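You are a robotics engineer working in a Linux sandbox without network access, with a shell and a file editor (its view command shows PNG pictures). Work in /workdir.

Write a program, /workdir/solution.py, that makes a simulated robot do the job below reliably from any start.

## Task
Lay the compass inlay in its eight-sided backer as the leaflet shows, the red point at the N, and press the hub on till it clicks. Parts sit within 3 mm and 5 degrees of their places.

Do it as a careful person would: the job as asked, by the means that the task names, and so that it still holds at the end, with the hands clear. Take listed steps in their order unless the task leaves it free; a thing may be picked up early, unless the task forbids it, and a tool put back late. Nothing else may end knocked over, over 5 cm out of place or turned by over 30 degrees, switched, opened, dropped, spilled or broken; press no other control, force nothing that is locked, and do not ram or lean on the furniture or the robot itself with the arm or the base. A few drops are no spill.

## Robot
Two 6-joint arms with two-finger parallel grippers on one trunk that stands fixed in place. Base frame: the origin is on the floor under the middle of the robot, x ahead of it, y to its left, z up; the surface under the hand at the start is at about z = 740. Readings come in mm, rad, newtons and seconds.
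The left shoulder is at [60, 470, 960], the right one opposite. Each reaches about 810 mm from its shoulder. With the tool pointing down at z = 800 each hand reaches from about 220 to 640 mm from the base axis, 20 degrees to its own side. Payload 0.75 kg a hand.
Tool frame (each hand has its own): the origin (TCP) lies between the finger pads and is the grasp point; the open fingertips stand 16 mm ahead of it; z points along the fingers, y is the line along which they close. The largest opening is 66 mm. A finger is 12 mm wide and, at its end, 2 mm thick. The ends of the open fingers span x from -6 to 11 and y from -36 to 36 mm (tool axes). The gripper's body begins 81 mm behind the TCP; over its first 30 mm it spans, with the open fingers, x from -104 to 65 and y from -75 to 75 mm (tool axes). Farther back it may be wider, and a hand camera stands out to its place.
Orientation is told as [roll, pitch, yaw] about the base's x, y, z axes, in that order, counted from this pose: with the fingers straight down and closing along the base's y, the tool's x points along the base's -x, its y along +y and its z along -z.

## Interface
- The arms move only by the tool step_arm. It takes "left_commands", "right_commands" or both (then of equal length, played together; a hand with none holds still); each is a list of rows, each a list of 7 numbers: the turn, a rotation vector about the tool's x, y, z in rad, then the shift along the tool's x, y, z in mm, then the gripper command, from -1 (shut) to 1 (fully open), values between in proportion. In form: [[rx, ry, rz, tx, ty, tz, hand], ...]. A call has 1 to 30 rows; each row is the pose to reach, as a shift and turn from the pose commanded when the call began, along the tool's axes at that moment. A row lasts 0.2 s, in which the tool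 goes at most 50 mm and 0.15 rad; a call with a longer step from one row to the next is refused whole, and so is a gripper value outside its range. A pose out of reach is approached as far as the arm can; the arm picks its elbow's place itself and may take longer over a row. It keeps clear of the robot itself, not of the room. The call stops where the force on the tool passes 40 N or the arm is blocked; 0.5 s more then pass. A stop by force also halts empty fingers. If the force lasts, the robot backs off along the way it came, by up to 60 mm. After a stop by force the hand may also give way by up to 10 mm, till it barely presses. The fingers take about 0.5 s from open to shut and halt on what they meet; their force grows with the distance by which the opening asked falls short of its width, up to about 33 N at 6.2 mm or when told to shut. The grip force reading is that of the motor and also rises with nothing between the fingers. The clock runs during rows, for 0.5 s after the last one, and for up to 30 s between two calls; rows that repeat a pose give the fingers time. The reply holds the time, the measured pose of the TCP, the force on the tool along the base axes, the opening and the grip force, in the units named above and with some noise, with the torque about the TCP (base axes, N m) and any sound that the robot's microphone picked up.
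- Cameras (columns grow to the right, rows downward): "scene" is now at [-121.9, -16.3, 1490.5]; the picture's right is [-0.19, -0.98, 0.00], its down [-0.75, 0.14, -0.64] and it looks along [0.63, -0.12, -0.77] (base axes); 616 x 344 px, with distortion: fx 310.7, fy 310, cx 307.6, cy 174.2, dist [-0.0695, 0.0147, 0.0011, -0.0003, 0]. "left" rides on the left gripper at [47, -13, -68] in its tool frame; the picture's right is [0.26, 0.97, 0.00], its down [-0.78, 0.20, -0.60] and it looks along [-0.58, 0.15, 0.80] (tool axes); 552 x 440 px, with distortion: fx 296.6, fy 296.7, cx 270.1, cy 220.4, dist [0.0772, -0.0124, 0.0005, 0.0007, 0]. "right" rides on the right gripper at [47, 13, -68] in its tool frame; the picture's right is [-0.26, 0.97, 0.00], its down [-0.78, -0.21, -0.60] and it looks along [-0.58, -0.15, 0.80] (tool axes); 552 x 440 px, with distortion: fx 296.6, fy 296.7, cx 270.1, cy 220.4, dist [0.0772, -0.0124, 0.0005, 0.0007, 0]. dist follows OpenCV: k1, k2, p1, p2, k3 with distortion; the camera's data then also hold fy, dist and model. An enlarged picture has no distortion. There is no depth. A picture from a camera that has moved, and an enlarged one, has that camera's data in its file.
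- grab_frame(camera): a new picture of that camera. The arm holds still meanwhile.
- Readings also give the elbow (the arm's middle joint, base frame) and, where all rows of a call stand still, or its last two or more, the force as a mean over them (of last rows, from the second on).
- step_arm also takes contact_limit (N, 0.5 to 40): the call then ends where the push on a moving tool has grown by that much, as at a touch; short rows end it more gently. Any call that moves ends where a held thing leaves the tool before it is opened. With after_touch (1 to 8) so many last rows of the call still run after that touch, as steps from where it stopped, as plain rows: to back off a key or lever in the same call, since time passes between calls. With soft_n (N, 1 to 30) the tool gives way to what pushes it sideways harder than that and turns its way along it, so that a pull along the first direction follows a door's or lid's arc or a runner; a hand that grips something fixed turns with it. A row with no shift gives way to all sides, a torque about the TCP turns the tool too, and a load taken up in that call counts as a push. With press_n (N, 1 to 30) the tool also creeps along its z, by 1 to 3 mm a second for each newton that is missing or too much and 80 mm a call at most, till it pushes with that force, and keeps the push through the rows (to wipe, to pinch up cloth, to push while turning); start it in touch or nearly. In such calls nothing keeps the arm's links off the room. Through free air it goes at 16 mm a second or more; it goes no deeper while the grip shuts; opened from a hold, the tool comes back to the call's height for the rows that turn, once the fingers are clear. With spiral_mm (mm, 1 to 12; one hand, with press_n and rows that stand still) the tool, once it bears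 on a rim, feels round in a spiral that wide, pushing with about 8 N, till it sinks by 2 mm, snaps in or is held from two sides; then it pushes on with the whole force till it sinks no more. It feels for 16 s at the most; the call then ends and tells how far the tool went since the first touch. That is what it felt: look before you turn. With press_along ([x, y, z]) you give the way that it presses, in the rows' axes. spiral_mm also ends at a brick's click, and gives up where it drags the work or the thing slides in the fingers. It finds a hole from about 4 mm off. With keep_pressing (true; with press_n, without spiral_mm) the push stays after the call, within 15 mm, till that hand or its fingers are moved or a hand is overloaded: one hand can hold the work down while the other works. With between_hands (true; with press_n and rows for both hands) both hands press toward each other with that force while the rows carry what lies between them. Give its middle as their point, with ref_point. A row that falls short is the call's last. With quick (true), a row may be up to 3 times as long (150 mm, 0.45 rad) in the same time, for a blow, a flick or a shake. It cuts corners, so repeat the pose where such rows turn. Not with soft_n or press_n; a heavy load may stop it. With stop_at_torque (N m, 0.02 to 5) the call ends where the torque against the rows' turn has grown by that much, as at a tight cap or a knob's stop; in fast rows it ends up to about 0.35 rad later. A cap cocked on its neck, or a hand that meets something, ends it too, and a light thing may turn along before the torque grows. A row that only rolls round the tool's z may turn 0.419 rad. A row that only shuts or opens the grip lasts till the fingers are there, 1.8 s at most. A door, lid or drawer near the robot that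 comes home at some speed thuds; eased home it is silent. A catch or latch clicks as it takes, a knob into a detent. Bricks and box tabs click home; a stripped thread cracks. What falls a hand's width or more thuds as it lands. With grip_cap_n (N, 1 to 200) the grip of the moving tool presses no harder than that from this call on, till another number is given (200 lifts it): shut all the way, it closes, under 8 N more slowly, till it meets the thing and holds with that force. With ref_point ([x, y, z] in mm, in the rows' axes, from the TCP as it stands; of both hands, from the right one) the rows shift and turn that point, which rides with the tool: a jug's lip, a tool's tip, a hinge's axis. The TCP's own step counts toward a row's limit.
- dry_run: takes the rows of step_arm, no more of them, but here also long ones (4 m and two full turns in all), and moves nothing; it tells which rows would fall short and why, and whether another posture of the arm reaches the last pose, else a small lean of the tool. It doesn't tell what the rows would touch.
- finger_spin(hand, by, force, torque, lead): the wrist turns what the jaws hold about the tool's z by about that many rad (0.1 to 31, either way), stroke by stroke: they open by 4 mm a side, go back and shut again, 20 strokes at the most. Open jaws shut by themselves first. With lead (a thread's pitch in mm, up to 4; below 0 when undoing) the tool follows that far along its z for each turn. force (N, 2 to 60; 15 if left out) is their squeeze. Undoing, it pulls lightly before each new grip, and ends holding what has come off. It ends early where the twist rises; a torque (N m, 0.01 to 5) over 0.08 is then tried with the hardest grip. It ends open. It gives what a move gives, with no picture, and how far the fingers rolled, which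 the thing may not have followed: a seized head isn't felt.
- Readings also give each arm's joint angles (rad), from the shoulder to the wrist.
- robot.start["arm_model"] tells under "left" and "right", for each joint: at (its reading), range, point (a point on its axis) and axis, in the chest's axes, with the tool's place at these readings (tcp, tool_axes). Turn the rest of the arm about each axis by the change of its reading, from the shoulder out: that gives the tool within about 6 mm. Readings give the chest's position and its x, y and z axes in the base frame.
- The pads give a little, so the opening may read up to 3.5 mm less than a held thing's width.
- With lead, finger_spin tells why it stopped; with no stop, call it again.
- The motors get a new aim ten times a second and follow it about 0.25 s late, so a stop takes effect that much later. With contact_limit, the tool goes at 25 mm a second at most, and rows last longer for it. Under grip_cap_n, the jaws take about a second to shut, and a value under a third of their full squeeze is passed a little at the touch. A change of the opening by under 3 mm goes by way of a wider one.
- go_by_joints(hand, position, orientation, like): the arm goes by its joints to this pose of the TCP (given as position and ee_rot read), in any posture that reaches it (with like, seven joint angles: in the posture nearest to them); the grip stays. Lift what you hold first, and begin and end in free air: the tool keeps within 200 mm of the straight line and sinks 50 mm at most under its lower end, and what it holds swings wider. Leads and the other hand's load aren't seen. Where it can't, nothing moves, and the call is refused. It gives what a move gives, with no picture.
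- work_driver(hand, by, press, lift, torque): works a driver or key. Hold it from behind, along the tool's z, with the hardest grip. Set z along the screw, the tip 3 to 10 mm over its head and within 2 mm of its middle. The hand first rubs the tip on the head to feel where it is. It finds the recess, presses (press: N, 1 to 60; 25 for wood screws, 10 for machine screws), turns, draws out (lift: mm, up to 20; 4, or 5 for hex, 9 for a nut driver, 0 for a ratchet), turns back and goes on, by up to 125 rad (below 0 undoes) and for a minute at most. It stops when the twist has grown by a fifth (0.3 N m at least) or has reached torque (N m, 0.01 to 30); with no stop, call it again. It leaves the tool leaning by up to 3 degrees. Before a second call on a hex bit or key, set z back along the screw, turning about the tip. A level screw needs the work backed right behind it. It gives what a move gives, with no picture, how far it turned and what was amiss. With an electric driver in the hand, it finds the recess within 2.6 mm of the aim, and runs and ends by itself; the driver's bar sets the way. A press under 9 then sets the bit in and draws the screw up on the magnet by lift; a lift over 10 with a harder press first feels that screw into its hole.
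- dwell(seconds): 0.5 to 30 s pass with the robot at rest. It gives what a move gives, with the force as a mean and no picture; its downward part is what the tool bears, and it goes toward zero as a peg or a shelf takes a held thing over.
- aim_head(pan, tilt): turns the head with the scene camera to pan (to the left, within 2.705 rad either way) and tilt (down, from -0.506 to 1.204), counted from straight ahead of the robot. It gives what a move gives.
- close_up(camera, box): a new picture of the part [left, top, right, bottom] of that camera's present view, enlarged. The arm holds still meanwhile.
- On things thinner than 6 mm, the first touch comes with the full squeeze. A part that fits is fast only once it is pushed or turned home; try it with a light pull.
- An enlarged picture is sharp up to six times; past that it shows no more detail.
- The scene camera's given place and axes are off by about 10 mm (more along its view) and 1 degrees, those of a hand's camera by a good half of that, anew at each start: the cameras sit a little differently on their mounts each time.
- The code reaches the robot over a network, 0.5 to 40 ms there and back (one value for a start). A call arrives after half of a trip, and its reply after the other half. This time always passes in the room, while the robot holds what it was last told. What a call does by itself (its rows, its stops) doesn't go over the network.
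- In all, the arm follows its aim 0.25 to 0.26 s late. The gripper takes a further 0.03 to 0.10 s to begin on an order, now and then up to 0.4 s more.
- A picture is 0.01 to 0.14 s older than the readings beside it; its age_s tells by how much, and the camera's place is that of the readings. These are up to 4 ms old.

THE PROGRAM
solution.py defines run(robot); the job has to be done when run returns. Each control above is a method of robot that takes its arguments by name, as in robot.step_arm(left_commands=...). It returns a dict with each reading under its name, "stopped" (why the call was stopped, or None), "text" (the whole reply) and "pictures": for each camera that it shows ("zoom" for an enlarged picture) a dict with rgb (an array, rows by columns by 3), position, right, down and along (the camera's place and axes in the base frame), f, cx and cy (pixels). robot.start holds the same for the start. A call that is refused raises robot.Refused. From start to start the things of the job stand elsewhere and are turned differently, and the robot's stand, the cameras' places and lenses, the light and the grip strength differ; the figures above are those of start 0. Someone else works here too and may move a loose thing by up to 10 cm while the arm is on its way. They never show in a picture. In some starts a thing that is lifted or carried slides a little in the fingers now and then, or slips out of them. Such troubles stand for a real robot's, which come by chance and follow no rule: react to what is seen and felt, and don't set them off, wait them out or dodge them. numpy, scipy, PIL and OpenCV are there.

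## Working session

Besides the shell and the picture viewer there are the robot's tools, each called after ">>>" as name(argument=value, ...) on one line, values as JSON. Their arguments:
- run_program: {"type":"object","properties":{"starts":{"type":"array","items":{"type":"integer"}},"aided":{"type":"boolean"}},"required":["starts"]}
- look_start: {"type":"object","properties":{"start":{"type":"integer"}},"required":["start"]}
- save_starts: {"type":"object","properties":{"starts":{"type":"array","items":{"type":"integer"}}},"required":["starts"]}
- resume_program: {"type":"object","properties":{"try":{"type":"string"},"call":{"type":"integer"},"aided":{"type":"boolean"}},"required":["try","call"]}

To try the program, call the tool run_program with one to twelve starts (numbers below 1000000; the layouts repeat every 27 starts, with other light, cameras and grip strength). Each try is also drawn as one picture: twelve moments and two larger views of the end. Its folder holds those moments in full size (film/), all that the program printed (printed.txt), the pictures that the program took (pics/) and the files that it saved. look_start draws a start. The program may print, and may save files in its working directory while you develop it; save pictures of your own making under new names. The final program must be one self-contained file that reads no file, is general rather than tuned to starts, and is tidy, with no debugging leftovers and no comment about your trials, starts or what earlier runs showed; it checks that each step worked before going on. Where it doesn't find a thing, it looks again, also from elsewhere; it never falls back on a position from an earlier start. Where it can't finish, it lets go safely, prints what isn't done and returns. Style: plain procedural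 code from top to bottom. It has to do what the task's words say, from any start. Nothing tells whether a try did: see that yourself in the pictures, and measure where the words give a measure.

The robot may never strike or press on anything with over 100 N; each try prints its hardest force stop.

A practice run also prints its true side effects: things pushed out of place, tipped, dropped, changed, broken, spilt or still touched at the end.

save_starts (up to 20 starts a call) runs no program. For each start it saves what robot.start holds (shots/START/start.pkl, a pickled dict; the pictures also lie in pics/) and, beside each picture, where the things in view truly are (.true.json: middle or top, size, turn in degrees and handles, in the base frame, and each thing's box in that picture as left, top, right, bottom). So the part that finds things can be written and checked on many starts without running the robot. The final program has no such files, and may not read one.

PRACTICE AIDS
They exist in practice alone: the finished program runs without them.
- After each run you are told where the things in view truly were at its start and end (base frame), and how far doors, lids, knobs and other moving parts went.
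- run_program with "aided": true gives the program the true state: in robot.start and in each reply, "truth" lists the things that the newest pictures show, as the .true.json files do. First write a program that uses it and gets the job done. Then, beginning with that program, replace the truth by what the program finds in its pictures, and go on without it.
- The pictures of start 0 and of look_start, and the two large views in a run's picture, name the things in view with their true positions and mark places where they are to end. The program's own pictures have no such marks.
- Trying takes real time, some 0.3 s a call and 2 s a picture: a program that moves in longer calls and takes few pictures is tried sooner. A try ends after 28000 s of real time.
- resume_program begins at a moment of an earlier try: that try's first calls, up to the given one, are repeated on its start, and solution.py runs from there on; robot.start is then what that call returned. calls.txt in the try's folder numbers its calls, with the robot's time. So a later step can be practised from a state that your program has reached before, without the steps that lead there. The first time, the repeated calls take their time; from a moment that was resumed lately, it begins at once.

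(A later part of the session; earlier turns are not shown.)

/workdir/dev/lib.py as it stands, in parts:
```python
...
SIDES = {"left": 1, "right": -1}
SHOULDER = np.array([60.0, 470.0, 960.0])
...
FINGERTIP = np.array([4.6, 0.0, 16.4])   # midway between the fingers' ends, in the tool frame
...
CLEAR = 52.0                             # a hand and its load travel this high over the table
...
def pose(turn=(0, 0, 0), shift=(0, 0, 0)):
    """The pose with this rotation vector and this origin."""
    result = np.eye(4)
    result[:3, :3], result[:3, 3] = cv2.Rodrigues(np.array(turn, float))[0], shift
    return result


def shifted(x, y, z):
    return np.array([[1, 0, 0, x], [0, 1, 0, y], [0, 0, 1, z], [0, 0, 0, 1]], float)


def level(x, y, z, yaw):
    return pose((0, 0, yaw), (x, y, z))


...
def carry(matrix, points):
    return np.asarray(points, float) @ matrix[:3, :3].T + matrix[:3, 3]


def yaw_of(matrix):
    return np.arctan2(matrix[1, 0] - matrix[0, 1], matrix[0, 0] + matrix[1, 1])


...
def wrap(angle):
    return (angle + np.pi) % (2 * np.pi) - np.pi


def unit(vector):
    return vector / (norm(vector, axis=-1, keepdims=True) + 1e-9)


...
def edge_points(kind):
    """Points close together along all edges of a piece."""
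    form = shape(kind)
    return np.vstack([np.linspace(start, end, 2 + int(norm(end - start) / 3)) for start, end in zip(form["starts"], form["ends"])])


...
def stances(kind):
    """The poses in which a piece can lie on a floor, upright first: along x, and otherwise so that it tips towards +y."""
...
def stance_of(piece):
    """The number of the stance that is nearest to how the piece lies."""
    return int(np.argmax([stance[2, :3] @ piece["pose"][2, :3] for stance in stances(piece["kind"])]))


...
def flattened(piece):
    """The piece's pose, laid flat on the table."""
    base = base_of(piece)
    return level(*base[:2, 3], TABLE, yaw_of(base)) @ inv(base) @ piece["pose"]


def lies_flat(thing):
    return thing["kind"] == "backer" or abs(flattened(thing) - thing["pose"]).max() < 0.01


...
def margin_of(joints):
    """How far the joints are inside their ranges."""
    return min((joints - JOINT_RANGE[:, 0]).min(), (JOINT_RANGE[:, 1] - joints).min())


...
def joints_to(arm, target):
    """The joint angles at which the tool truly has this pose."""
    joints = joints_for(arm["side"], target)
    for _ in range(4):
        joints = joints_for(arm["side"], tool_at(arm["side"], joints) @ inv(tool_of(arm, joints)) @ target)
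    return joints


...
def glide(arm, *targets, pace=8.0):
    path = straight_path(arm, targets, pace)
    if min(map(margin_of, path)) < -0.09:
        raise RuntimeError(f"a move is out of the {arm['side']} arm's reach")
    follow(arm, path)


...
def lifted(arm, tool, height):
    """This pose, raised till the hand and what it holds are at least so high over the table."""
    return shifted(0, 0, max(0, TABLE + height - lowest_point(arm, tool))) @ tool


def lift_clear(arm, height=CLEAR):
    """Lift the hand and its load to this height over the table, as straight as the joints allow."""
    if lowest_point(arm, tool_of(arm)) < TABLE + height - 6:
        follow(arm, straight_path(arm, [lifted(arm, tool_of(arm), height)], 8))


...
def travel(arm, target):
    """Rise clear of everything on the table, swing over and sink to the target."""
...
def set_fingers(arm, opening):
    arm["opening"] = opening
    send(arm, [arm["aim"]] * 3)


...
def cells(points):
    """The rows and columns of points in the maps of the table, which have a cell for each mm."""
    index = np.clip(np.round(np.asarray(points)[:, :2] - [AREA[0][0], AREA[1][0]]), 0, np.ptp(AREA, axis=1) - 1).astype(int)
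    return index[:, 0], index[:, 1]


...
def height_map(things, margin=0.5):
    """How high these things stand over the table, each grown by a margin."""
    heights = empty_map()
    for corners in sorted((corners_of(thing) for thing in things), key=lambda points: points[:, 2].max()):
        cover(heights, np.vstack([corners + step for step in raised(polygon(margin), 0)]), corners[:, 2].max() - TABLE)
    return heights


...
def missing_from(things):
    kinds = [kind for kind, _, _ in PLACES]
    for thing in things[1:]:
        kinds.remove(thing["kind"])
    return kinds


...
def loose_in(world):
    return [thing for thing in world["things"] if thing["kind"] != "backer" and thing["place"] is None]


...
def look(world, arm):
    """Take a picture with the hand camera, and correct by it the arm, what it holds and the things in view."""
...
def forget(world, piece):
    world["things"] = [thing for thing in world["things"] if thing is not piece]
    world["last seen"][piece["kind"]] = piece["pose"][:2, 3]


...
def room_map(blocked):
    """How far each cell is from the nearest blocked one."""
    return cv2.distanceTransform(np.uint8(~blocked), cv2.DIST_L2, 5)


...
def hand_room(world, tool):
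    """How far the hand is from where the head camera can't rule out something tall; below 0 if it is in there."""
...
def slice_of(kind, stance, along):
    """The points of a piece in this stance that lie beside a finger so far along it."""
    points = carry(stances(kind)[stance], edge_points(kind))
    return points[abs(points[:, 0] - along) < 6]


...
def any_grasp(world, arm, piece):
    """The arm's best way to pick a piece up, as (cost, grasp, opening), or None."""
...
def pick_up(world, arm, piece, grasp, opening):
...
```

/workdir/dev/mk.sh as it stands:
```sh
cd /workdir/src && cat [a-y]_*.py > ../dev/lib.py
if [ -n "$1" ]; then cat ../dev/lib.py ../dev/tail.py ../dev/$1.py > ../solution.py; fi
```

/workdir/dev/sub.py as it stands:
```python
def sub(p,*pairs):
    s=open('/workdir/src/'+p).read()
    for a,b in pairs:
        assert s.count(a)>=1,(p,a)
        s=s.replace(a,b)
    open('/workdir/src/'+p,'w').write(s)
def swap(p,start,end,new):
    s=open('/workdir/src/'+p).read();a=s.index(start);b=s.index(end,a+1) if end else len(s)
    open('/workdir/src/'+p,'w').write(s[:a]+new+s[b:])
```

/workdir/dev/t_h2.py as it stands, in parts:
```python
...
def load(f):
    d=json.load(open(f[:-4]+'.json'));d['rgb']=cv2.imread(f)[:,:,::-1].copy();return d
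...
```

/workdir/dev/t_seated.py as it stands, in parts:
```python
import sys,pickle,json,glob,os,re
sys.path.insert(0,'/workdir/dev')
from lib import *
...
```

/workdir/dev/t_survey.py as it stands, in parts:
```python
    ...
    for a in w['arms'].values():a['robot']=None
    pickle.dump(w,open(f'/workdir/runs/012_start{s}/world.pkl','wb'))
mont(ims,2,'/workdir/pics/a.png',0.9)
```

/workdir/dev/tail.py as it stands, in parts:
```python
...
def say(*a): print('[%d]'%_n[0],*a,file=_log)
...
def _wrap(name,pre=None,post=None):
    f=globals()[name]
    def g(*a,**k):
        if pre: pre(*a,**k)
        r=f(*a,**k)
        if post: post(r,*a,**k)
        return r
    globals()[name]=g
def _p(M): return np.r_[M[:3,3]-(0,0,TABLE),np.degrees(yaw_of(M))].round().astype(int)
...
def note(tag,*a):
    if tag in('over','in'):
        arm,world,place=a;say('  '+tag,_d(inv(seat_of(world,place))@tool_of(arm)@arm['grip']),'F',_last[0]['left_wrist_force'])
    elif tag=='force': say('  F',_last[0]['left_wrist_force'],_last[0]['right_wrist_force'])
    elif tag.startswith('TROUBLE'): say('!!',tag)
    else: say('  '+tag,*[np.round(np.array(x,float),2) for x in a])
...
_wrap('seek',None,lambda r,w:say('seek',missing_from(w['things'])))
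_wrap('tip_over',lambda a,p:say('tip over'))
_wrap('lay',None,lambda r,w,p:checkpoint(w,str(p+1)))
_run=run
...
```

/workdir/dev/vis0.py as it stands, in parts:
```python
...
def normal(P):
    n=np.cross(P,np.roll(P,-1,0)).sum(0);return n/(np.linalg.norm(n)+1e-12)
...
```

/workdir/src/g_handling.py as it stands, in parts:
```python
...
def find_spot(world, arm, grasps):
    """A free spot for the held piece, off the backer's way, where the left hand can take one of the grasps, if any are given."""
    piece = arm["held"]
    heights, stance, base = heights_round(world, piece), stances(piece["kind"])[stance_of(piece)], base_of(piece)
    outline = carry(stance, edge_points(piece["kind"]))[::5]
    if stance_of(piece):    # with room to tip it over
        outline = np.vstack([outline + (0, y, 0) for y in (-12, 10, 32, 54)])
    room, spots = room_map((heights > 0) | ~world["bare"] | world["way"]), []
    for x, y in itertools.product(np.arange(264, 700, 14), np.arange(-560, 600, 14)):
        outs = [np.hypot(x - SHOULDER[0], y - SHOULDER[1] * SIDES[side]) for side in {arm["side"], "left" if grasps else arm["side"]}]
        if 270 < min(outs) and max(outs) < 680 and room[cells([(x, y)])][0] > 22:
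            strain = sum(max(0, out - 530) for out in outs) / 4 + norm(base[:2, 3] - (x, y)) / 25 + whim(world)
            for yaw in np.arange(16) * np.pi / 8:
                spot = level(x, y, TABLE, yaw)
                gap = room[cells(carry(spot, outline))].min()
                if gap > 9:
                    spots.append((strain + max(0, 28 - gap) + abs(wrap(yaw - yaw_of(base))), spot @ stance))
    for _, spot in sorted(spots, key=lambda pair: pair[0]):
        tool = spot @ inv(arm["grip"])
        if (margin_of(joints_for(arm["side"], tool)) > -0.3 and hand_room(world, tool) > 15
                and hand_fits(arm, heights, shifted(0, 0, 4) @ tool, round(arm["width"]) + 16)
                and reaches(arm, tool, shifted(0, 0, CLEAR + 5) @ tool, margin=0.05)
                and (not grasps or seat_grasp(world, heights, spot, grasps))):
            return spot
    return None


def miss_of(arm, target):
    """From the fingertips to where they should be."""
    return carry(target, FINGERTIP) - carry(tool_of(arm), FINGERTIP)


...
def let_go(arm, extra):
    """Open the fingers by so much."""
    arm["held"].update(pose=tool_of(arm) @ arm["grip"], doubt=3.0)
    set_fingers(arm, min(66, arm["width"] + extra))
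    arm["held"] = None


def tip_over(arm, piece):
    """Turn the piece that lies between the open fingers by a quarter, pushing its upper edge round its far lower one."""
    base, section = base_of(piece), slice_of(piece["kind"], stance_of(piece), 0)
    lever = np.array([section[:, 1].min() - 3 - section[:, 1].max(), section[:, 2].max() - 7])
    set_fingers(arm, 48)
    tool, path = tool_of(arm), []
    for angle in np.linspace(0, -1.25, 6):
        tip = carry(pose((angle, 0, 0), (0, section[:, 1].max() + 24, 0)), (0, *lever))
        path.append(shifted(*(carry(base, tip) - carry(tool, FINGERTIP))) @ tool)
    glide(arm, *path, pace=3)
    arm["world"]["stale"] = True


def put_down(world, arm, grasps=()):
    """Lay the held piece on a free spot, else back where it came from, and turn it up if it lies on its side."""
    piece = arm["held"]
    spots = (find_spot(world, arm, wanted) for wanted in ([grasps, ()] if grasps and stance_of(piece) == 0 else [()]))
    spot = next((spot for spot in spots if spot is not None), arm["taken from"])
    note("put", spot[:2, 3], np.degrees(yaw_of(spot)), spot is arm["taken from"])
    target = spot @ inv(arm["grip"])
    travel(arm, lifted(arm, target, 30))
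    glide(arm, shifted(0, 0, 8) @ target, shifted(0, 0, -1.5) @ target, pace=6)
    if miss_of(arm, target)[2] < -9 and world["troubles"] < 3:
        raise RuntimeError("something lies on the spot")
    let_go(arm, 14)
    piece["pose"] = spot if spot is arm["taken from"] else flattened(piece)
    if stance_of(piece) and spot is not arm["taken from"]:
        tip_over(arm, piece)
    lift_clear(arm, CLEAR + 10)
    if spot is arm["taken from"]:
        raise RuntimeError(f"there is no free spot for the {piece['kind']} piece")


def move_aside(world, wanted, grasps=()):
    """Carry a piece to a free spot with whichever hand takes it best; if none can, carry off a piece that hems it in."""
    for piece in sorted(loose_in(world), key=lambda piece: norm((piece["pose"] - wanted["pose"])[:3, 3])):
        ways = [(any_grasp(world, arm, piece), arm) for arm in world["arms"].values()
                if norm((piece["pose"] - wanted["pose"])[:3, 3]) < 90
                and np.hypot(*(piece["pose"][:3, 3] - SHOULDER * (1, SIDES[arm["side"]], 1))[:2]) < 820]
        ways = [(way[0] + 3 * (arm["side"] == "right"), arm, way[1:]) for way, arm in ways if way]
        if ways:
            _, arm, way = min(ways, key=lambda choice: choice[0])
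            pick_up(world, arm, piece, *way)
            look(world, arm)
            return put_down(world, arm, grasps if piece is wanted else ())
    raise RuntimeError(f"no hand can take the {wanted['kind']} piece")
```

```bash
cd /workdir; sh dev/mk.sh main0; cat > dev/t_mc.py <<'EOF'
import sys,pickle,time
sys.path.insert(0,'/workdir/dev')
from lib import *
from multiprocessing import Pool
cv2.setNumThreads(1)
def one(s):
    w=pickle.load(open(f'/workdir/runs/012_start{s}/world.pkl','rb'));rng=np.random.default_rng(s);out=[]
    for p in loose_in(w):
        old=p['pose'];room=room_map((height_map([t for t in w['things'] if t is not p])>0)|~w['bare'])
        n=0
        for k in range(40):
            p['pose']=shifted(*rng.uniform(50,100)*unit(rng.normal(size=2)),0)@old
            pts=carry(p['pose'],edge_points(p['kind']))
            if room[cells(pts)].min()<5 or pts[:,0].min()<195: continue
            d=min(np.hypot(p['pose'][0,3]-60,p['pose'][1,3]-470*g) for g in(1,-1))
            if 330<d<600 and p['pose'][0,3]>300 and room[cells(pts)].min()>25: ok=0
            else:
                ways=[any_grasp(w,a,p) for a in w['arms'].values() if np.hypot(*(p["pose"][:3, 3] - SHOULDER * (1, SIDES[a["side"]], 1))[:2]) < 820]
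                ways=[x[0] for x in ways if x];ok=min(ways) if ways else None
            out.append((s,p['kind'],*p['pose'][:2,3].round(),round(np.degrees(yaw_of(old))),round(d),round(float(room[cells(pts)].min())),ok));n+=1
            if n==2:break
        p['pose']=old
    return out
R=sum(Pool(2).map(one,range(10)),[]);pickle.dump(R,open('/tmp/mc.pkl','wb'))
print(len(R),sum(r[-1] is None for r in R),sum(r[-1] is not None and r[-1]>35 for r in R))
for r in R:
    if r[-1] is None: print(*r)
EOF
timeout 570 python3 dev/t_mc.py
```

```text
338 11 10
0 long 812.0 351.0 -4 762 120 None
0 orange 816.0 -289.0 89 777 34 None
2 brown 798.0 -377.0 -8 744 56 None
3 orange 849.0 -316.0 86 803 19 None
3 orange 829.0 -306.0 86 787 27 None
4 long 828.0 412.0 -3 770 134 None
4 long 828.0 363.0 -3 775 100 None
5 orange 790.0 -224.0 87 770 15 None
5 long 799.0 349.0 -99 749 51 None
7 long 789.0 290.0 6 751 36 None
9 long 780.0 283.0 -20 744 8 None
```

```bash
cd /workdir; for f in runs/0{19,2,3}*/log.txt; do grep -H -B2 -A3 -E "REPLY.*(left the|slip|thud|leaves|no longer)" $f | grep -E "pick|REPLY|survey|put" | sed 's/runs.//; s/.log.txt//' | cut -c1-230; done | head -70; grep -h "strays \[(" runs/0*/log.txt | cut -c1-200 | head -20; head -30 runs/025_start17/log.txt | cut -c1-160
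```

```text
019_start2:[223] REPLY step_arm stopped in row 10 (left hand): the held thing left the tool; the commanded pose is now the measured one ['stopped in row 10 (left hand): the held thing left the tool; the commanded pose is now the m
019_start2-[238] survey 16 backer [400 180   0  -2] missing ['long', 'short'] 535s
020_start2-[39] pick l brown [322 -56   0   3] lean [0. 0.] at [0.  0.  9.6] open 54.0
020_start2:[46] REPLY step_arm stopped in row 7 (left hand): the held thing left the tool; the commanded pose is now the measured one []
020_start2-[62] survey 18 backer [568  -8   0   0] missing [] strays [] 134s
020_start2-[62] pick l north [632 211   0  11] lean [ 7. -0.] at [-8.  0.  9.] open 51.0
021_start6-[363]   put [306.   0.] 45.0 0.0
021_start6:[364] REPLY step_arm stopped in row 1 (right hand): the held thing left the tool; the commanded pose is now the measured one []
021_start6-[380] survey 18 backer [401 205   0  -1] missing [] strays [] 751s
021_start6-[380] pick r brown [ 644 -369    0   93] lean [ 0. -0.] at [0.  0.  9.6] open 54.0
022_start8:[394] REPLY step_arm stopped in row 2 (left hand): the held thing left the tool; the commanded pose is now the measured one []
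022_start8-[410] survey 18 backer [398 197   0  -1] missing [] strays [] 868s
022_start8-[410] pick l brown [335 -49   0 125] lean [ 0. -0.] at [ -0.  -15.   11.6] open 54.0
024_start4-[200]   put [593.4 409.1] 22.5 0.0
024_start4:[201] REPLY step_arm stopped in row 1 (left hand): the held thing left the tool; the commanded pose is now the measured one []
024_start4-[217] survey 18 backer [400 198   0  -2] missing [] strays [] 392s
024_start4-[217] pick l long [769 365   0   2] lean [35. -0.] at [-8.   0.   6.6] open 51.0
024_start4-[590]   put [306.   0.] 45.0 0.0
024_start4:[591] REPLY step_arm stopped in row 1 (right hand): the held thing left the tool; the commanded pose is now the measured one []
024_start4-[607] survey 18 backer [400 197   0  -2] missing [] strays [] 1108s
024_start4-[607] pick r orange [ 584 -445    0 -152] lean [ 0. -0.] at [0.  0.  9.6] open 54.0
032_start15:[185] REPLY step_arm stopped in row 17 (left hand): the held thing left the tool; the commanded pose is now the measured one []
032_start15-[198] survey 18 backer [398 195   0  -2] missing [] strays [('long', 0, array([511, 283,  21, -59]), 21)] 489s
032_start15-[198] pick l long [515 276  20 -59] lean [ 4.5 20.3] at [-8.   0.  16.6] open 51.0
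[198] survey 18 backer [398 195   0  -2] missing [] strays [('long', 0, array([511, 283,  21, -59]), 21)] 489s
[597] survey 18 backer [381 182   0  -5] missing [] strays [('short', 2, array([433, 135,  16, -30]), 0)] 1005s
[0] 240.0 every row is in reach
[0] 195.0 left hand would fall short: row 1, 2 (row 1: the arm would meet the robot's body; short by 26.0 mm and 0.227 rad; no clear posture reaches the last po
[0] 217.5 left hand would fall short: row 2 (row 2: the arm would meet the robot's body; short by 60.0 mm and 0.0 rad; no clear posture reaches the last pose fr
[0] 228.75 left hand would fall short: row 2 (row 2: the arm would meet the robot's body; short by 36.0 mm and 0.0 rad; no clear posture reaches the last pose f
[0] 234.375 left hand would fall short: row 2 (row 2: the arm would meet the robot's body; short by 6.0 mm and 0.0 rad; no clear posture reaches the last pose f
[0] 237.1875 every row is in reach
[0] open 66 yaw 90 lean 0 [237, 234] left hand would fall short: row 2 (row 2: the arm would meet the robot's body; short by 11.0 mm and 0.0 rad; n
[0] open 66 yaw -90 lean 0 [237, 234] left hand would fall short: row 2 (row 2: the arm would meet the robot's body; short by 11.0 mm and 0.0 rad; n
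[0] open 66 yaw 90 lean 15 [218, 218] left hand would fall short: row 2 (row 2: the arm would meet the robot's body; short by 10.0 mm and 0.0 rad; n
[0] open 66 yaw -90 lean 15 [218, 218] left hand would fall short: row 2 (row 2: the arm would meet the robot's body; short by 12.0 mm and 0.0 rad; n
[0] open 66 yaw 90 lean 30 [206, 206] left hand would fall short: row 2 (row 2: the arm would meet the robot's body; short by 47.0 mm and 0.0 rad; n
[0] open 66 yaw 0 lean 0 [198, 198] left hand would fall short: row 2 (row 2: the arm would meet the robot's body; short by 5.0 mm and 0.0 rad; no
[0] open 66 yaw 180 lean 0 [330, 330] left hand would fall short: row 1, 2 (row 1: joint 6 at its end (1 is at the shoulder); short by 41.0 mm and 1
[0] open 66 yaw 0 lean 20 [181, 181] left hand would fall short: row 2 (row 2: the arm would meet the robot's body; short by 57.0 mm and 0.0 rad; n
[0] open 66 yaw 180 lean 20 [330, 330] left hand would fall short: row 1, 2 (row 1: joint 6 at its end (1 is at the shoulder); short by 38.0 mm and 1
[0] open 66 yaw 45 lean 0 [234, 232] left hand would fall short: row 2 (row 2: the arm would meet the robot's body; short by 6.0 mm and 0.0 rad; no
[0] open 66 yaw 45 lean 20 [209, 206] left hand would fall short: row 2 (row 2: the arm would meet the robot's body; short by 11.0 mm and 0.0 rad; n
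[0] open 40 yaw 90 lean 0 [223, 220] left hand would fall short: row 2 (row 2: the arm would meet the robot's body; short by 14.0 mm and 0.0 rad; n
[0] open 40 yaw -90 lean 0 [223, 220] left hand would fall short: row 2 (row 2: the arm would meet the robot's body; short by 15.0 mm and 0.0 rad; n
[0] open 40 yaw 90 lean 15 [206, 206] left hand would fall short: row 2 (row 2: the arm would meet the robot's body; short by 5.0 mm and 0.0 rad; no
[0] open 40 yaw -90 lean 15 [206, 206] left hand would fall short: row 2 (row 2: the arm would meet the robot's body; short by 7.0 mm and 0.0 rad; no
[0] open 40 yaw 90 lean 30 [195, 195] left hand would fall short: row 2 (row 2: the arm would meet the robot's body; short by 54.0 mm and 0.0 rad; n
[0] open 40 yaw 0 lean 0 [198, 198] left hand would fall short: row 2 (row 2: the arm would meet the robot's body; short by 5.0 mm and 0.0 rad; no
[0] open 40 yaw 180 lean 0 [330, 330] left hand would fall short: row 1, 2 (row 1: joint 6 at its end (1 is at the shoulder); short by 41.0 mm and 1
[0] open 40 yaw 0 lean 20 [181, 181] left hand would fall short: row 2 (row 2: the arm would meet the robot's body; short by 57.0 mm and 0.0 rad; n
[0] open 40 yaw 180 lean 20 [330, 330] left hand would fall short: row 1, 2 (row 1: joint 6 at its end (1 is at the shoulder); short by 38.0 mm and 1
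[0] open 40 yaw 45 lean 0 [226, 223] left hand would fall short: row 2 (row 2: the arm would meet the robot's body; short by 5.0 mm and 0.0 rad; no
[0] open 40 yaw 45 lean 20 [201, 198] left hand would fall short: row 2 (row 2: the arm would meet the robot's body; short by 10.0 mm and 0.0 rad; n
```

```bash
cd /workdir; cat > dev/main_tumble.py <<'EOF'
_plan=None;_ns=next_step
def drop(world,kind,angle,height,over=None):
    ps=sorted((p for p in loose_in(world) if p['kind']==kind and lies_flat(p) and stance_of(p)==0),key=lambda p:min(norm(p['pose'][:2,3]-(400,s*330)) for s in(1,-1)))
    piece=ps[0];arm=world['arms']['left' if piece['pose'][1,3]>-50 else 'right']
    way=any_grasp(world,arm,piece);pick_up(world,arm,piece,*way[1:]);look(world,arm)
    spot=piece['pose'].copy();spot=arm['taken from'] if over is None else over
    ax=(spot@inv(arm['grip']))[:3,0]
    c=[]
    for yaw in np.arange(8)*np.pi/4:
      for sg in(1,-1):
        t=lifted(arm,shifted(0,0,-30)@spot@level(0,0,0,yaw)@inv(arm['grip'])@shifted(*FINGERTIP)@pose((sg*angle,0,0))@shifted(*-FINGERTIP),height)
        c.append((min(margin_of(joints_to(arm,t)),0.2)-0.02*abs(wrap(yaw))+0.01*min(hand_room(world,t),20),t))
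    t=max(c,key=lambda x:x[0])[1];say('DROP',kind,_p(t))
    travel(arm,t);set_fingers(arm,66);arm['held']=None;piece['pose']=t@arm['grip'];forget(world,piece);lift_clear(arm,80);world['stale']=True
def next_step(world):
    global _plan
    ready=not world['stale'] and all(len(a['sightings'])>=3 for a in world['arms'].values()) and not missing_from(world['things']) and not [p for p in loose_in(world) if stance_of(p) or not lies_flat(p) or p['hidden']]
    if ready:
        if _plan is None:
            _plan=[[('long',1.0,22),('brown',1.0,25),('hub',0.9,25)],[('short',1.0,40),('orange',1.0,50),('long',0.5,45,world['things'][0]['pose']@shifted(-70,70,0))]][int(world['things'][0]['pose'][1,3]>0)]
        if not _plan: return False
        drop(world,*_plan.pop(0));return True
    return _ns(world)
EOF
sh dev/mk.sh main_tumble; for s in 0 1 2 3 4 5 6 7 8 9; do python3 -c "
import pickle;w=pickle.load(open('runs/012_start$s/world.pkl','rb'));print($s,w['things'][0]['pose'][:2,3].round())"; done
```

```text
0 [571.  12.]
1 [558. -12.]
2 [568.  -8.]
3 [572. -57.]
4 [574.   3.]
5 [556. -52.]
6 [578.   3.]
7 [560.  -3.]
8 [566.  23.]
9 [583.   2.]
```

>>> run_program(starts=[0,1,2,8])

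```text
start 0: the program ran to its end; ended at 1396 s after 849 calls; force stops 0; side effects: none; picture: runs/034_start0/film.png
truly, at the start (base frame, mm): north point middle [675.0, 211.0, 751.0], turned -83.0 degrees; long point middle [564.0, 268.0, 751.0], turned -93.0 degrees; long point middle [745.0, 279.0, 751.0], turned -95.0 degrees; long point middle [560.0, 447.0, 751.0], turned -107.0 degrees; short point middle [456.0, 222.0, 751.0], turned -113.0 degrees; short point middle [507.0, 319.0, 751.0], turned 92.0 degrees; short point middle [350.0, 299.0, 751.0], turned -4.0 degrees; short point middle [456.0, 415.0, 751.0], turned -94.0 degrees; brown border piece middle [455.0, -208.0, 751.0], turned 167.0 degrees; orange border piece middle [715.0, -280.0, 751.0], turned -2.0 degrees; brown border piece middle [492.0, -368.0, 751.0], turned -1.0 degrees; orange border piece middle [639.0, -431.0, 751.0], turned 31.0 degrees; brown border piece middle [405.0, -283.0, 751.0], turned 11.0 degrees; orange border piece middle [654.0, -202.0, 751.0], turned -8.0 degrees; brown border piece middle [657.0, -342.0, 751.0], turned 3.0 degrees; orange border piece middle [336.0, -387.0, 751.0], turned -161.0 degrees
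truly, at the end (base frame, mm): north point middle [675.0, 211.0, 751.0], turned -83.0 degrees; long point middle [564.0, 268.0, 751.0], turned -93.0 degrees; long point middle [745.0, 279.0, 751.0], turned -95.0 degrees; long point middle [560.0, 447.0, 751.0], turned -107.0 degrees; short point middle [456.0, 222.0, 751.0], turned -113.0 degrees; short point middle [507.0, 319.0, 751.0], turned 92.0 degrees; short point middle [363.0, 313.0, 751.0], turned 32.0 degrees; short point middle [456.0, 415.0, 751.0], turned -94.0 degrees; brown border piece middle [455.0, -208.0, 751.0], turned 167.0 degrees; orange border piece middle [715.0, -280.0, 751.0], turned -2.0 degrees; brown border piece middle [492.0, -368.0, 751.0], turned -1.0 degrees; orange border piece middle [639.0, -431.0, 751.0], turned 31.0 degrees; brown border piece middle [405.0, -283.0, 751.0], turned 11.0 degrees; orange border piece middle [654.0, -202.0, 751.0], turned -8.0 degrees; brown border piece middle [657.0, -342.0, 751.0], turned 3.0 degrees; orange border piece middle [319.0, -396.0, 756.0], turned 157.0 degrees
Not done: north, long, long, long, short, short, short, short, brown, brown, brown, brown, orange, orange, orange, orange, hub

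start 1: the program ran to its end; ended at 208 s after 103 calls; force stops 0; side effects: none; picture: runs/034_start1/film.png
truly, at the start (base frame, mm): north point middle [568.0, 206.0, 751.0], turned -93.0 degrees; long point middle [644.0, 281.0, 751.0], turned -95.0 degrees; long point middle [624.0, 346.0, 751.0], turned -87.0 degrees; long point middle [653.0, 457.0, 751.0], turned -161.0 degrees; short point middle [428.0, 230.0, 751.0], turned -94.0 degrees; short point middle [505.0, 346.0, 751.0], turned -121.0 degrees; short point middle [329.0, 240.0, 751.0], turned 163.0 degrees; short point middle [519.0, 438.0, 751.0], turned -112.0 degrees; brown border piece middle [470.0, -223.0, 751.0], turned 7.0 degrees; orange border piece middle [621.0, -240.0, 751.0], turned -2.0 degrees; brown border piece middle [320.0, -125.0, 751.0], turned -52.0 degrees; orange border piece middle [375.0, -411.0, 751.0], turned 174.0 degrees; brown border piece middle [472.0, -279.0, 751.0], turned 1.0 degrees; orange border piece middle [319.0, -262.0, 751.0], turned 176.0 degrees; brown border piece middle [659.0, -374.0, 751.0], turned -71.0 degrees; orange border piece middle [569.0, -445.0, 751.0], turned 77.0 degrees
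truly, at the end (base frame, mm): north point middle [568.0, 206.0, 751.0], turned -93.0 degrees; long point middle [644.0, 281.0, 751.0], turned -95.0 degrees; long point middle [625.0, 343.0, 751.0], turned -40.0 degrees; long point middle [653.0, 457.0, 751.0], turned -161.0 degrees; short point middle [428.0, 230.0, 751.0], turned -94.0 degrees; short point middle [505.0, 346.0, 751.0], turned -121.0 degrees; short point middle [329.0, 240.0, 751.0], turned 163.0 degrees; short point middle [519.0, 438.0, 751.0], turned -112.0 degrees; brown border piece middle [470.0, -221.0, 751.0], turned 5.0 degrees; orange border piece middle [621.0, -240.0, 751.0], turned -2.0 degrees; brown border piece middle [320.0, -125.0, 751.0], turned -52.0 degrees; orange border piece middle [375.0, -411.0, 751.0], turned 174.0 degrees; brown border piece middle [466.0, -267.0, 751.0], turned -2.0 degrees; orange border piece middle [319.0, -262.0, 751.0], turned 176.0 degrees; brown border piece middle [659.0, -374.0, 751.0], turned -71.0 degrees; orange border piece middle [569.0, -445.0, 751.0], turned 77.0 degrees
The inlay is laid and the hub has clicked on; the backer stands 0 mm from where it stood.

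start 2: the program ran to its end; ended at 205 s after 101 calls; force stops 0; side effects: none; picture: runs/034_start2/film.png
truly, at the start (base frame, mm): north point middle [625.0, 220.0, 751.0], turned -78.0 degrees; long point middle [585.0, 282.0, 751.0], turned -92.0 degrees; long point middle [724.0, 310.0, 751.0], turned -63.0 degrees; long point middle [530.0, 404.0, 751.0], turned -94.0 degrees; short point middle [506.0, 190.0, 751.0], turned -86.0 degrees; short point middle [414.0, 294.0, 751.0], turned 174.0 degrees; short point middle [486.0, 282.0, 751.0], turned -111.0 degrees; short point middle [330.0, 317.0, 751.0], turned -59.0 degrees; brown border piece middle [316.0, -49.0, 751.0], turned -86.0 degrees; orange border piece middle [669.0, -275.0, 751.0], turned 5.0 degrees; brown border piece middle [508.0, -269.0, 751.0], turned -5.0 degrees; orange border piece middle [546.0, -449.0, 751.0], turned 93.0 degrees; brown border piece middle [289.0, -219.0, 751.0], turned 112.0 degrees; orange border piece middle [614.0, -191.0, 751.0], turned 2.0 degrees; brown border piece middle [706.0, -388.0, 751.0], turned -97.0 degrees; orange border piece middle [325.0, -343.0, 751.0], turned -31.0 degrees
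truly, at the end (base frame, mm): north point middle [625.0, 220.0, 751.0], turned -78.0 degrees; long point middle [585.0, 282.0, 751.0], turned -92.0 degrees; long point middle [724.0, 310.0, 751.0], turned -63.0 degrees; long point middle [532.0, 413.0, 751.0], turned -96.0 degrees; short point middle [506.0, 190.0, 751.0], turned -86.0 degrees; short point middle [414.0, 294.0, 751.0], turned 174.0 degrees; short point middle [486.0, 282.0, 751.0], turned -111.0 degrees; short point middle [330.0, 317.0, 751.0], turned -59.0 degrees; brown border piece middle [316.0, -49.0, 751.0], turned -86.0 degrees; orange border piece middle [669.0, -275.0, 751.0], turned 5.0 degrees; brown border piece middle [505.0, -260.0, 751.0], turned -2.0 degrees; orange border piece middle [546.0, -449.0, 751.0], turned 93.0 degrees; brown border piece middle [289.0, -219.0, 751.0], turned 112.0 degrees; orange border piece middle [614.0, -191.0, 751.0], turned 2.0 degrees; brown border piece middle [706.0, -388.0, 751.0], turned -97.0 degrees; orange border piece middle [325.0, -343.0, 751.0], turned -31.0 degrees
The inlay is laid and the hub has clicked on; the backer stands 0 mm from where it stood.

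start 8: the program ran to its end; ended at 1505 s after 847 calls; force stops 0; side effects: none; picture: runs/034_start8/film.png
truly, at the start (base frame, mm): north point middle [592.0, 273.0, 751.0], turned -90.0 degrees; long point middle [637.0, 330.0, 751.0], turned -100.0 degrees; long point middle [668.0, 432.0, 751.0], turned -80.0 degrees; long point middle [592.0, 542.0, 751.0], turned -97.0 degrees; short point middle [442.0, 263.0, 751.0], turned -85.0 degrees; short point middle [346.0, 280.0, 751.0], turned 114.0 degrees; short point middle [493.0, 377.0, 751.0], turned -175.0 degrees; short point middle [338.0, 476.0, 751.0], turned 176.0 degrees; brown border piece middle [322.0, -187.0, 751.0], turned -83.0 degrees; orange border piece middle [657.0, -220.0, 751.0], turned 4.0 degrees; brown border piece middle [473.0, -304.0, 751.0], turned 2.0 degrees; orange border piece middle [725.0, -375.0, 751.0], turned 21.0 degrees; brown border piece middle [426.0, -204.0, 751.0], turned 125.0 degrees; orange border piece middle [654.0, -157.0, 751.0], turned 2.0 degrees; brown border piece middle [642.0, -299.0, 751.0], turned 6.0 degrees; orange border piece middle [526.0, -405.0, 751.0], turned 44.0 degrees
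truly, at the end (base frame, mm): north point middle [592.0, 273.0, 751.0], turned -90.0 degrees; long point middle [325.0, 45.0, 752.0], turned 178.0 degrees; long point middle [668.0, 432.0, 751.0], turned -80.0 degrees; long point middle [592.0, 542.0, 751.0], turned -97.0 degrees; short point middle [442.0, 263.0, 751.0], turned -85.0 degrees; short point middle [339.0, 281.0, 751.0], turned 81.0 degrees; short point middle [493.0, 377.0, 751.0], turned -175.0 degrees; short point middle [338.0, 476.0, 751.0], turned 176.0 degrees; brown border piece middle [322.0, -187.0, 751.0], turned -83.0 degrees; orange border piece middle [657.0, -220.0, 751.0], turned 4.0 degrees; brown border piece middle [473.0, -304.0, 751.0], turned 2.0 degrees; orange border piece middle [725.0, -375.0, 751.0], turned 21.0 degrees; brown border piece middle [426.0, -204.0, 751.0], turned 125.0 degrees; orange border piece middle [654.0, -157.0, 751.0], turned 2.0 degrees; brown border piece middle [642.0, -299.0, 751.0], turned 6.0 degrees; orange border piece middle [519.0, -392.0, 751.0], turned 64.0 degrees
Not done: north, long, long, long, short, short, short, short, brown, brown, brown, brown, orange, orange, orange, orange, hub
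```

```bash
cd /workdir; for s in 0 8; do echo == $s; grep -vE "look|miss |held|route" runs/034_start$s/log.txt | cut -c1-190 | head -42; done
```

```text
== 0
[12] survey 18 backer [572  12   0   1] missing [] strays [] 36s
[38] pick l short [354 307   0  87] lean [0. 0.] at [-3.   0.   9.6] open 45.0
[43]   w 22.1 of 23.3
[44] DROP short [340 310  64 -93]
[61] survey 18 backer [572  12   0   1] missing [] strays [('short', 2, array([346, 314,   0, -69]), 0)] 163s
[61] pick l short [355 320   9 125] lean [ 0. -0.] at [-3.4 -1.8 10.8] open 44.0
[66]   w 20.6 of 21.6
[67]   put [356.9 314.8] 125.84 0.0
[70] tip over
[84] survey 18 backer [572  12   0   1] missing [] strays [] 203s
[84] pick r orange [ 352 -379    0  -70] lean [-0. -0.] at [0.  0.  9.6] open 54.0
[90]   w 31.0 of 31.8
[91] DROP orange [ 349 -365   77 -161]
[105] survey 18 backer [572  12   0   1] missing [] strays [('orange', 1, array([ 341, -361,    0,   23]), 0)] 263s
[105] pick r orange [ 337 -351   16  113] lean [0. 0.] at [ 0.1  0.  10.8] open 44.0
[111]   w 20.7 of 21.6
[112]   put [ 338.1 -382. ] 67.5 0.0
[115] tip over
[129] survey 18 backer [572  12   0   1] missing [] strays [('orange', 1, array([ 335, -387,    0,  -23]), 0)] 303s
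[129] pick r orange [ 339 -377   16   67] lean [-0. -0.] at [ 0.1  0.  10.8] open 44.0
[135]   w 20.8 of 21.6
[136]   put [ 338.1 -382. ] 67.5 0.0
[139] tip over
[153] survey 18 backer [572  12   0   1] missing [] strays [('orange', 1, array([ 334, -387,    0,  -23]), 0)] 332s
[153] pick r orange [ 338 -377   16   67] lean [ 0. -0.] at [ 0.1  0.  10.8] open 44.0
[159]   w 21.1 of 21.6
[160]   put [ 338.1 -382. ] 67.5 0.0
[163] tip over
[177] survey 18 backer [572  12   0   1] missing [] strays [('orange', 1, array([ 334, -387,    0,  -22]), 0)] 362s
[177] pick r orange [ 338 -377   16   68] lean [ 0. -0.] at [ 0.1  0.  10.8] open 44.0
[183]   w 21.0 of 21.6
[184]   put [ 338.1 -382. ] 67.5 0.0
[187] tip over
[201] survey 18 backer [572  12   0   1] missing [] strays [('orange', 1, array([ 334, -387,    0,  -23]), 0)] 391s
[201] pick r orange [ 338 -377   16   67] lean [-0. -0.] at [ 0.1  0.  10.8] open 44.0
[207]   w 21.0 of 21.6
[208]   put [ 338.1 -382. ] 67.5 0.0
[211] tip over
[225] survey 18 backer [572  12   0   1] missing [] strays [('orange', 1, array([ 334, -388,    0,  -22]), 0)] 422s
[225] pick r orange [ 338 -378   16   68] lean [ 0. -0.] at [ 0.1  0.  10.8] open 44.0
[231]   w 20.8 of 21.6
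[232]   put [ 338.1 -382. ] 67.5 0.0
== 8
[12] survey 18 backer [566  23   0  -1] missing [] strays [] 36s
[38] pick l short [ 352  255    0 -156] lean [-0. -0.] at [-3.   0.   9.6] open 45.0
[44]   w 21.3 of 23.3
[45] DROP short [355 242  63  23]
[60] survey 18 backer [566  23   0  -1] missing [] strays [('short', 1, array([ 349,  277,    0, -162]), 0)] 155s
[60] pick l short [ 349  266    9 -175] lean [0. 0.] at [-3.4  1.8 10.8] open 44.0
[66]   w 20.7 of 21.6
[67]   put [345.1 269.2] 166.66 0.0
[70] tip over
[85] survey 18 backer [566  23   0  -1] missing [] strays [] 233s
[85] pick r orange [ 524 -431    0  133] lean [ 7. -0.] at [0. 0. 9.] open 54.0
[91]   w 31.0 of 31.8
[92] DROP orange [ 517 -419   84 -150]
[106] survey 18 backer [566  23   0  -1] missing [] strays [] 270s
[106] pick l long [644 302   0 -10] lean [-7. -0.] at [-8.  0.  9.] open 51.0
[112]   w 28.6 of 29.1
[113] DROP long [ 492  102   77 -154]
[127] survey 18 backer [566  23   0  -1] missing [] strays [('long', 1, array([498,  76,  16,  -5]), 1)] 312s
[127] pick l long [506  86  28 -17] lean [-0.9 -0.2] at [-8.5  2.1 10.8] open 44.0
[133]   w 20.8 of 21.6
[134]   put [327.8  24.8] -13.34 0.0
[137] tip over
[151] survey 18 backer [566  23   0  -1] missing [] strays [('long', 1, array([319,  22,   0,  -4]), 0)] 354s
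[151] pick l long [328  32  12 -17] lean [-0. -0.] at [-8.5  2.1 10.8] open 44.0
[157]   w 20.9 of 21.6
[158]   put [327.8  24.8] -13.34 0.0
[161] tip over
[175] survey 18 backer [566  23   0  -1] missing [] strays [('long', 1, array([319,  19,   0,  -3]), 0)] 385s
[175] pick l long [327  29  12 -16] lean [-0. -0.] at [-8.5  2.1 10.8] open 44.0
[181]   w 20.7 of 21.6
[182]   put [327.8  24.8] -13.34 0.0
[185] tip over
[199] survey 18 backer [566  23   0  -1] missing [] strays [('long', 1, array([320,  20,   0,  -3]), 0)] 416s
[199] pick l long [328  31  12 -16] lean [-0. -0.] at [-8.5  2.1 10.8] open 44.0
[205]   w 20.9 of 21.6
[206]   put [327.8  24.8] -13.34 0.0
[209] tip over
[223] survey 18 backer [566  23   0  -1] missing [] strays [('long', 1, array([320,  22,   0,  -3]), 0)] 454s
[223] pick l long [328  33  12 -16] lean [-0. -0.] at [-8.5  2.1 10.8] open 44.0
[229]   w 20.8 of 21.6
[230]   put [327.8  24.8] -13.34 0.0
[233] tip over
```

```bash
cd /workdir; for s in 1 2; do echo == $s; grep -vE "look|miss |held|route" runs/034_start$s/log.txt | cut -c1-190 | head -42; done; python3 - <<'EOF'
import sys;sys.path.insert(0,'dev')
from lib import *
np.set_printoptions(suppress=True,precision=1,linewidth=200)
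for k in('long','short','brown','hub'):
    for i,s in enumerate(stances(k)):
        p=carry(s,edge_points(k));sl=slice_of(k,i,0);print(k,i,p.min(0),p.max(0),'slice',sl.min(0),sl.max(0))
EOF
```

```text
== 1
[12] survey 18 backer [558 -12   0  -1] missing [] strays [] 33s
[38] pick l long [622 333   0   3] lean [ 0. -0.] at [-8.   0.   9.6] open 51.0
[44]   w 28.6 of 29.1
[45] DROP long [ 610  340   49 -133]
[60] survey 18 backer [558 -12   0  -1] missing [] strays [] 147s
[60] pick r brown [ 465 -290    0   90] lean [-0. -0.] at [0.  0.  9.6] open 54.0
[66]   w 30.9 of 31.8
[67] DROP brown [ 469 -304   52 -179]
[81] survey 18 backer [558 -12   0  -1] missing [] strays [] 187s
[81] pick l hub [347 130   0  -1] lean [-0.  0.] at [ 0.  0. 16.] open 59.0
[87]   w 36.5 of 37.4
[88] DROP hub [ 351  143   59 -180]
[103] survey 18 backer [558 -12   0  -1] missing [] strays [] 234s
[103] END 234s
== 2
[12] survey 18 backer [568  -8   0   0] missing [] strays [] 33s
[38] pick l long [538 396   0  -4] lean [ 0. -0.] at [-8.   0.   9.6] open 51.0
[43]   w 28.5 of 29.1
[44] DROP long [533 382  49 176]
[58] survey 18 backer [568  -8   0   0] missing [] strays [] 138s
[58] pick r brown [ 513 -277    0   85] lean [-0.  0.] at [0.  0.  9.6] open 54.0
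[64]   w 30.7 of 31.8
[65] DROP brown [ 515 -291   53  174]
[79] survey 18 backer [568  -8   0   0] missing [] strays [] 175s
[79] pick l hub [317  74   0   1] lean [-0.  0.] at [ 0.  0. 16.] open 59.0
[85]   w 36.4 of 37.4
[86] DROP hub [ 322   87   60 -179]
[101] survey 18 backer [568  -8   0   0] missing [] strays [] 221s
[101] END 221s
long 0 [-37.8 -16.5   0. ] [53.8 16.5 21.6] slice [ -5.3 -14.5   0. ] [ 4.9 14.5 21.6]
long 1 [-38.1 -10.8   0. ] [52.6 10.8 32.8] slice [ -5.5 -10.8   0.4] [ 5.1 10.8 31.5]
long 2 [-52.6 -10.8   0. ] [38.1 10.8 32.8] slice [ -5.1 -10.8   0.4] [ 5.5 10.8 31.5]
long 3 [-37.8 -16.5   0. ] [53.8 16.5 21.6] slice [ -5.3 -14.5   0. ] [ 4.9 14.5 21.6]
short 0 [-31.1 -13.    0. ] [37.1 13.  21.6] slice [ -5.3 -11.7   0. ] [ 4.5 11.7 21.6]
short 1 [-31.4 -10.8   0. ] [36.5 10.8 25.3] slice [ -5.  -10.8   0. ] [ 5.4 10.8 24. ]
short 2 [-36.5 -10.8   0. ] [31.4 10.8 25.3] slice [ -5.4 -10.8   0. ] [ 5.  10.8 24. ]
short 3 [-31.1 -13.    0. ] [37.1 13.  21.6] slice [ -5.3 -11.7   0. ] [ 4.5 11.7 21.6]
brown 0 [-61.4 -15.9   0. ] [61.4 15.9 21.6] slice [ -4.5 -15.9   0. ] [ 4.5 15.9 21.6]
brown 1 [-61.4 -10.8   0. ] [61.4 10.8 31.8] slice [ -4.5 -10.8   0. ] [ 4.5 10.8 31.8]
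brown 2 [-61.4 -10.8   0. ] [61.4 10.8 31.8] slice [ -4.5 -10.8   0. ] [ 4.5 10.8 31.8]
hub 0 [-18.7 -18.7   0. ] [18.7 18.7 33. ] slice [ -5.8 -18.7   0. ] [ 5.8 18.7 33. ]
hub 1 [-18.7 -22.2   0. ] [18.7 10.8 37.4] slice [ -5.8 -22.2   0. ] [ 5.8 10.8 37.4]
hub 2 [-18.7 -22.2   0. ] [18.7 10.8 37.4] slice [ -5.8 -22.2   0. ] [ 5.8 10.8 37.4]
hub 3 [-18.7 -18.7   0. ] [18.7 18.7 33. ] slice [ -5.8 -18.7   0. ] [ 5.8 18.7 33. ]
```

```bash
cd /workdir; python3 - <<'EOF'
import sys;sys.path.insert(0,'dev')
from sub import *
s=open('src/g_handling.py').read()
a=s.index('def tip_over');b=s.index('def move_aside')
s=s[:a]+'''def put_down(world, arm, grasps=()):
    """Lay the held piece on a free spot, else back where it came from. One that isn't upright is laid over by a quarter turn."""
    piece = arm["held"]
    spots = (find_spot(world, arm, wanted) for wanted in ([grasps, ()] if grasps and stance_of(piece) == 0 else [()]))
    spot = next((spot for spot in spots if spot is not None), arm["taken from"])
    note("put", spot[:2, 3], np.degrees(yaw_of(spot)), spot is arm["taken from"])
    target, tipped = spot @ inv(arm["grip"]), stance_of(piece) > 0 and spot is not arm["taken from"]
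    travel(arm, lifted(arm, target, 30))
    glide(arm, shifted(0, 0, 8) @ target, shifted(0, 0, -1.5) @ target, pace=6)
    note("miss", miss_of(arm, target))
    if miss_of(arm, target)[2] < -9 and world["troubles"] < 3:
        raise RuntimeError("something lies on the spot")
    let_go(arm, 6 if tipped else 14)
    piece["pose"] = spot if spot is arm["taken from"] else flattened(piece)
    if tipped:
        glide(arm, shifted(*unit(target[:2, 2]) * -28, 9) @ target, pace=3)
        world["stale"] = True
    lift_clear(arm, CLEAR + 10)
    if spot is arm["taken from"]:
        raise RuntimeError(f"there is no free spot for the {piece['kind']} piece")


'''+s[b:]
open('src/g_handling.py','w').write(s)
sub('g_handling.py',('''    if stance_of(piece):    # with room to tip it over
        outline = np.vstack([outline + (0, y, 0) for y in (-12, 10, 32, 54)])
''','''    opening = round(arm["width"]) + 16
    if stance_of(piece):    # tilted so far that it falls on its next face, and with room for that
        outline, stance = np.vstack([outline + (0, y, 0) for y in (0, 20, 40)]), pose((-0.9, 0, 0)) @ stance
        stance, opening = shifted(0, 0, -carry(stance, edge_points(piece["kind"]))[:, 2].min()) @ stance, opening - 10
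'''),('shifted(0, 0, 4) @ tool, round(arm["width"]) + 16)','shifted(0, 0, 4) @ tool, opening)'))
t=open('dev/tail.py').read().replace("_wrap('tip_over',lambda a,p:say('tip over'))\n","");open('dev/tail.py','w').write(t)
t=open('dev/main_tumble.py').read()
t=t.replace("    if ready:\n","    _cnt[0]=0 if ready else _cnt[0]+1\n    if _cnt[0]>12: say('GIVE UP');return False\n    if ready:\n").replace("_plan=None;","_plan=None;_cnt=[0];")
t=t.replace("[[('long',1.0,22),('brown',1.0,25),('hub',0.9,25)],[('short',1.0,40),('orange',1.0,50),('long',0.5,45,world['things'][0]['pose']@shifted(-70,70,0))]]",
"[[('long',1.25,45),('brown',1.25,60),('short',1.2,70),('hub',1.2,50),('north',1.2,80)],[('short',1.0,40),('orange',1.0,50),('long',0.5,45,world['things'][0]['pose']@shifted(-70,70,0)),('hub',1.0,70),('brown',1.1,50)]]")
open('dev/main_tumble.py','w').write(t)
EOF
sh dev/mk.sh main_tumble
```

```text
(no output)
```

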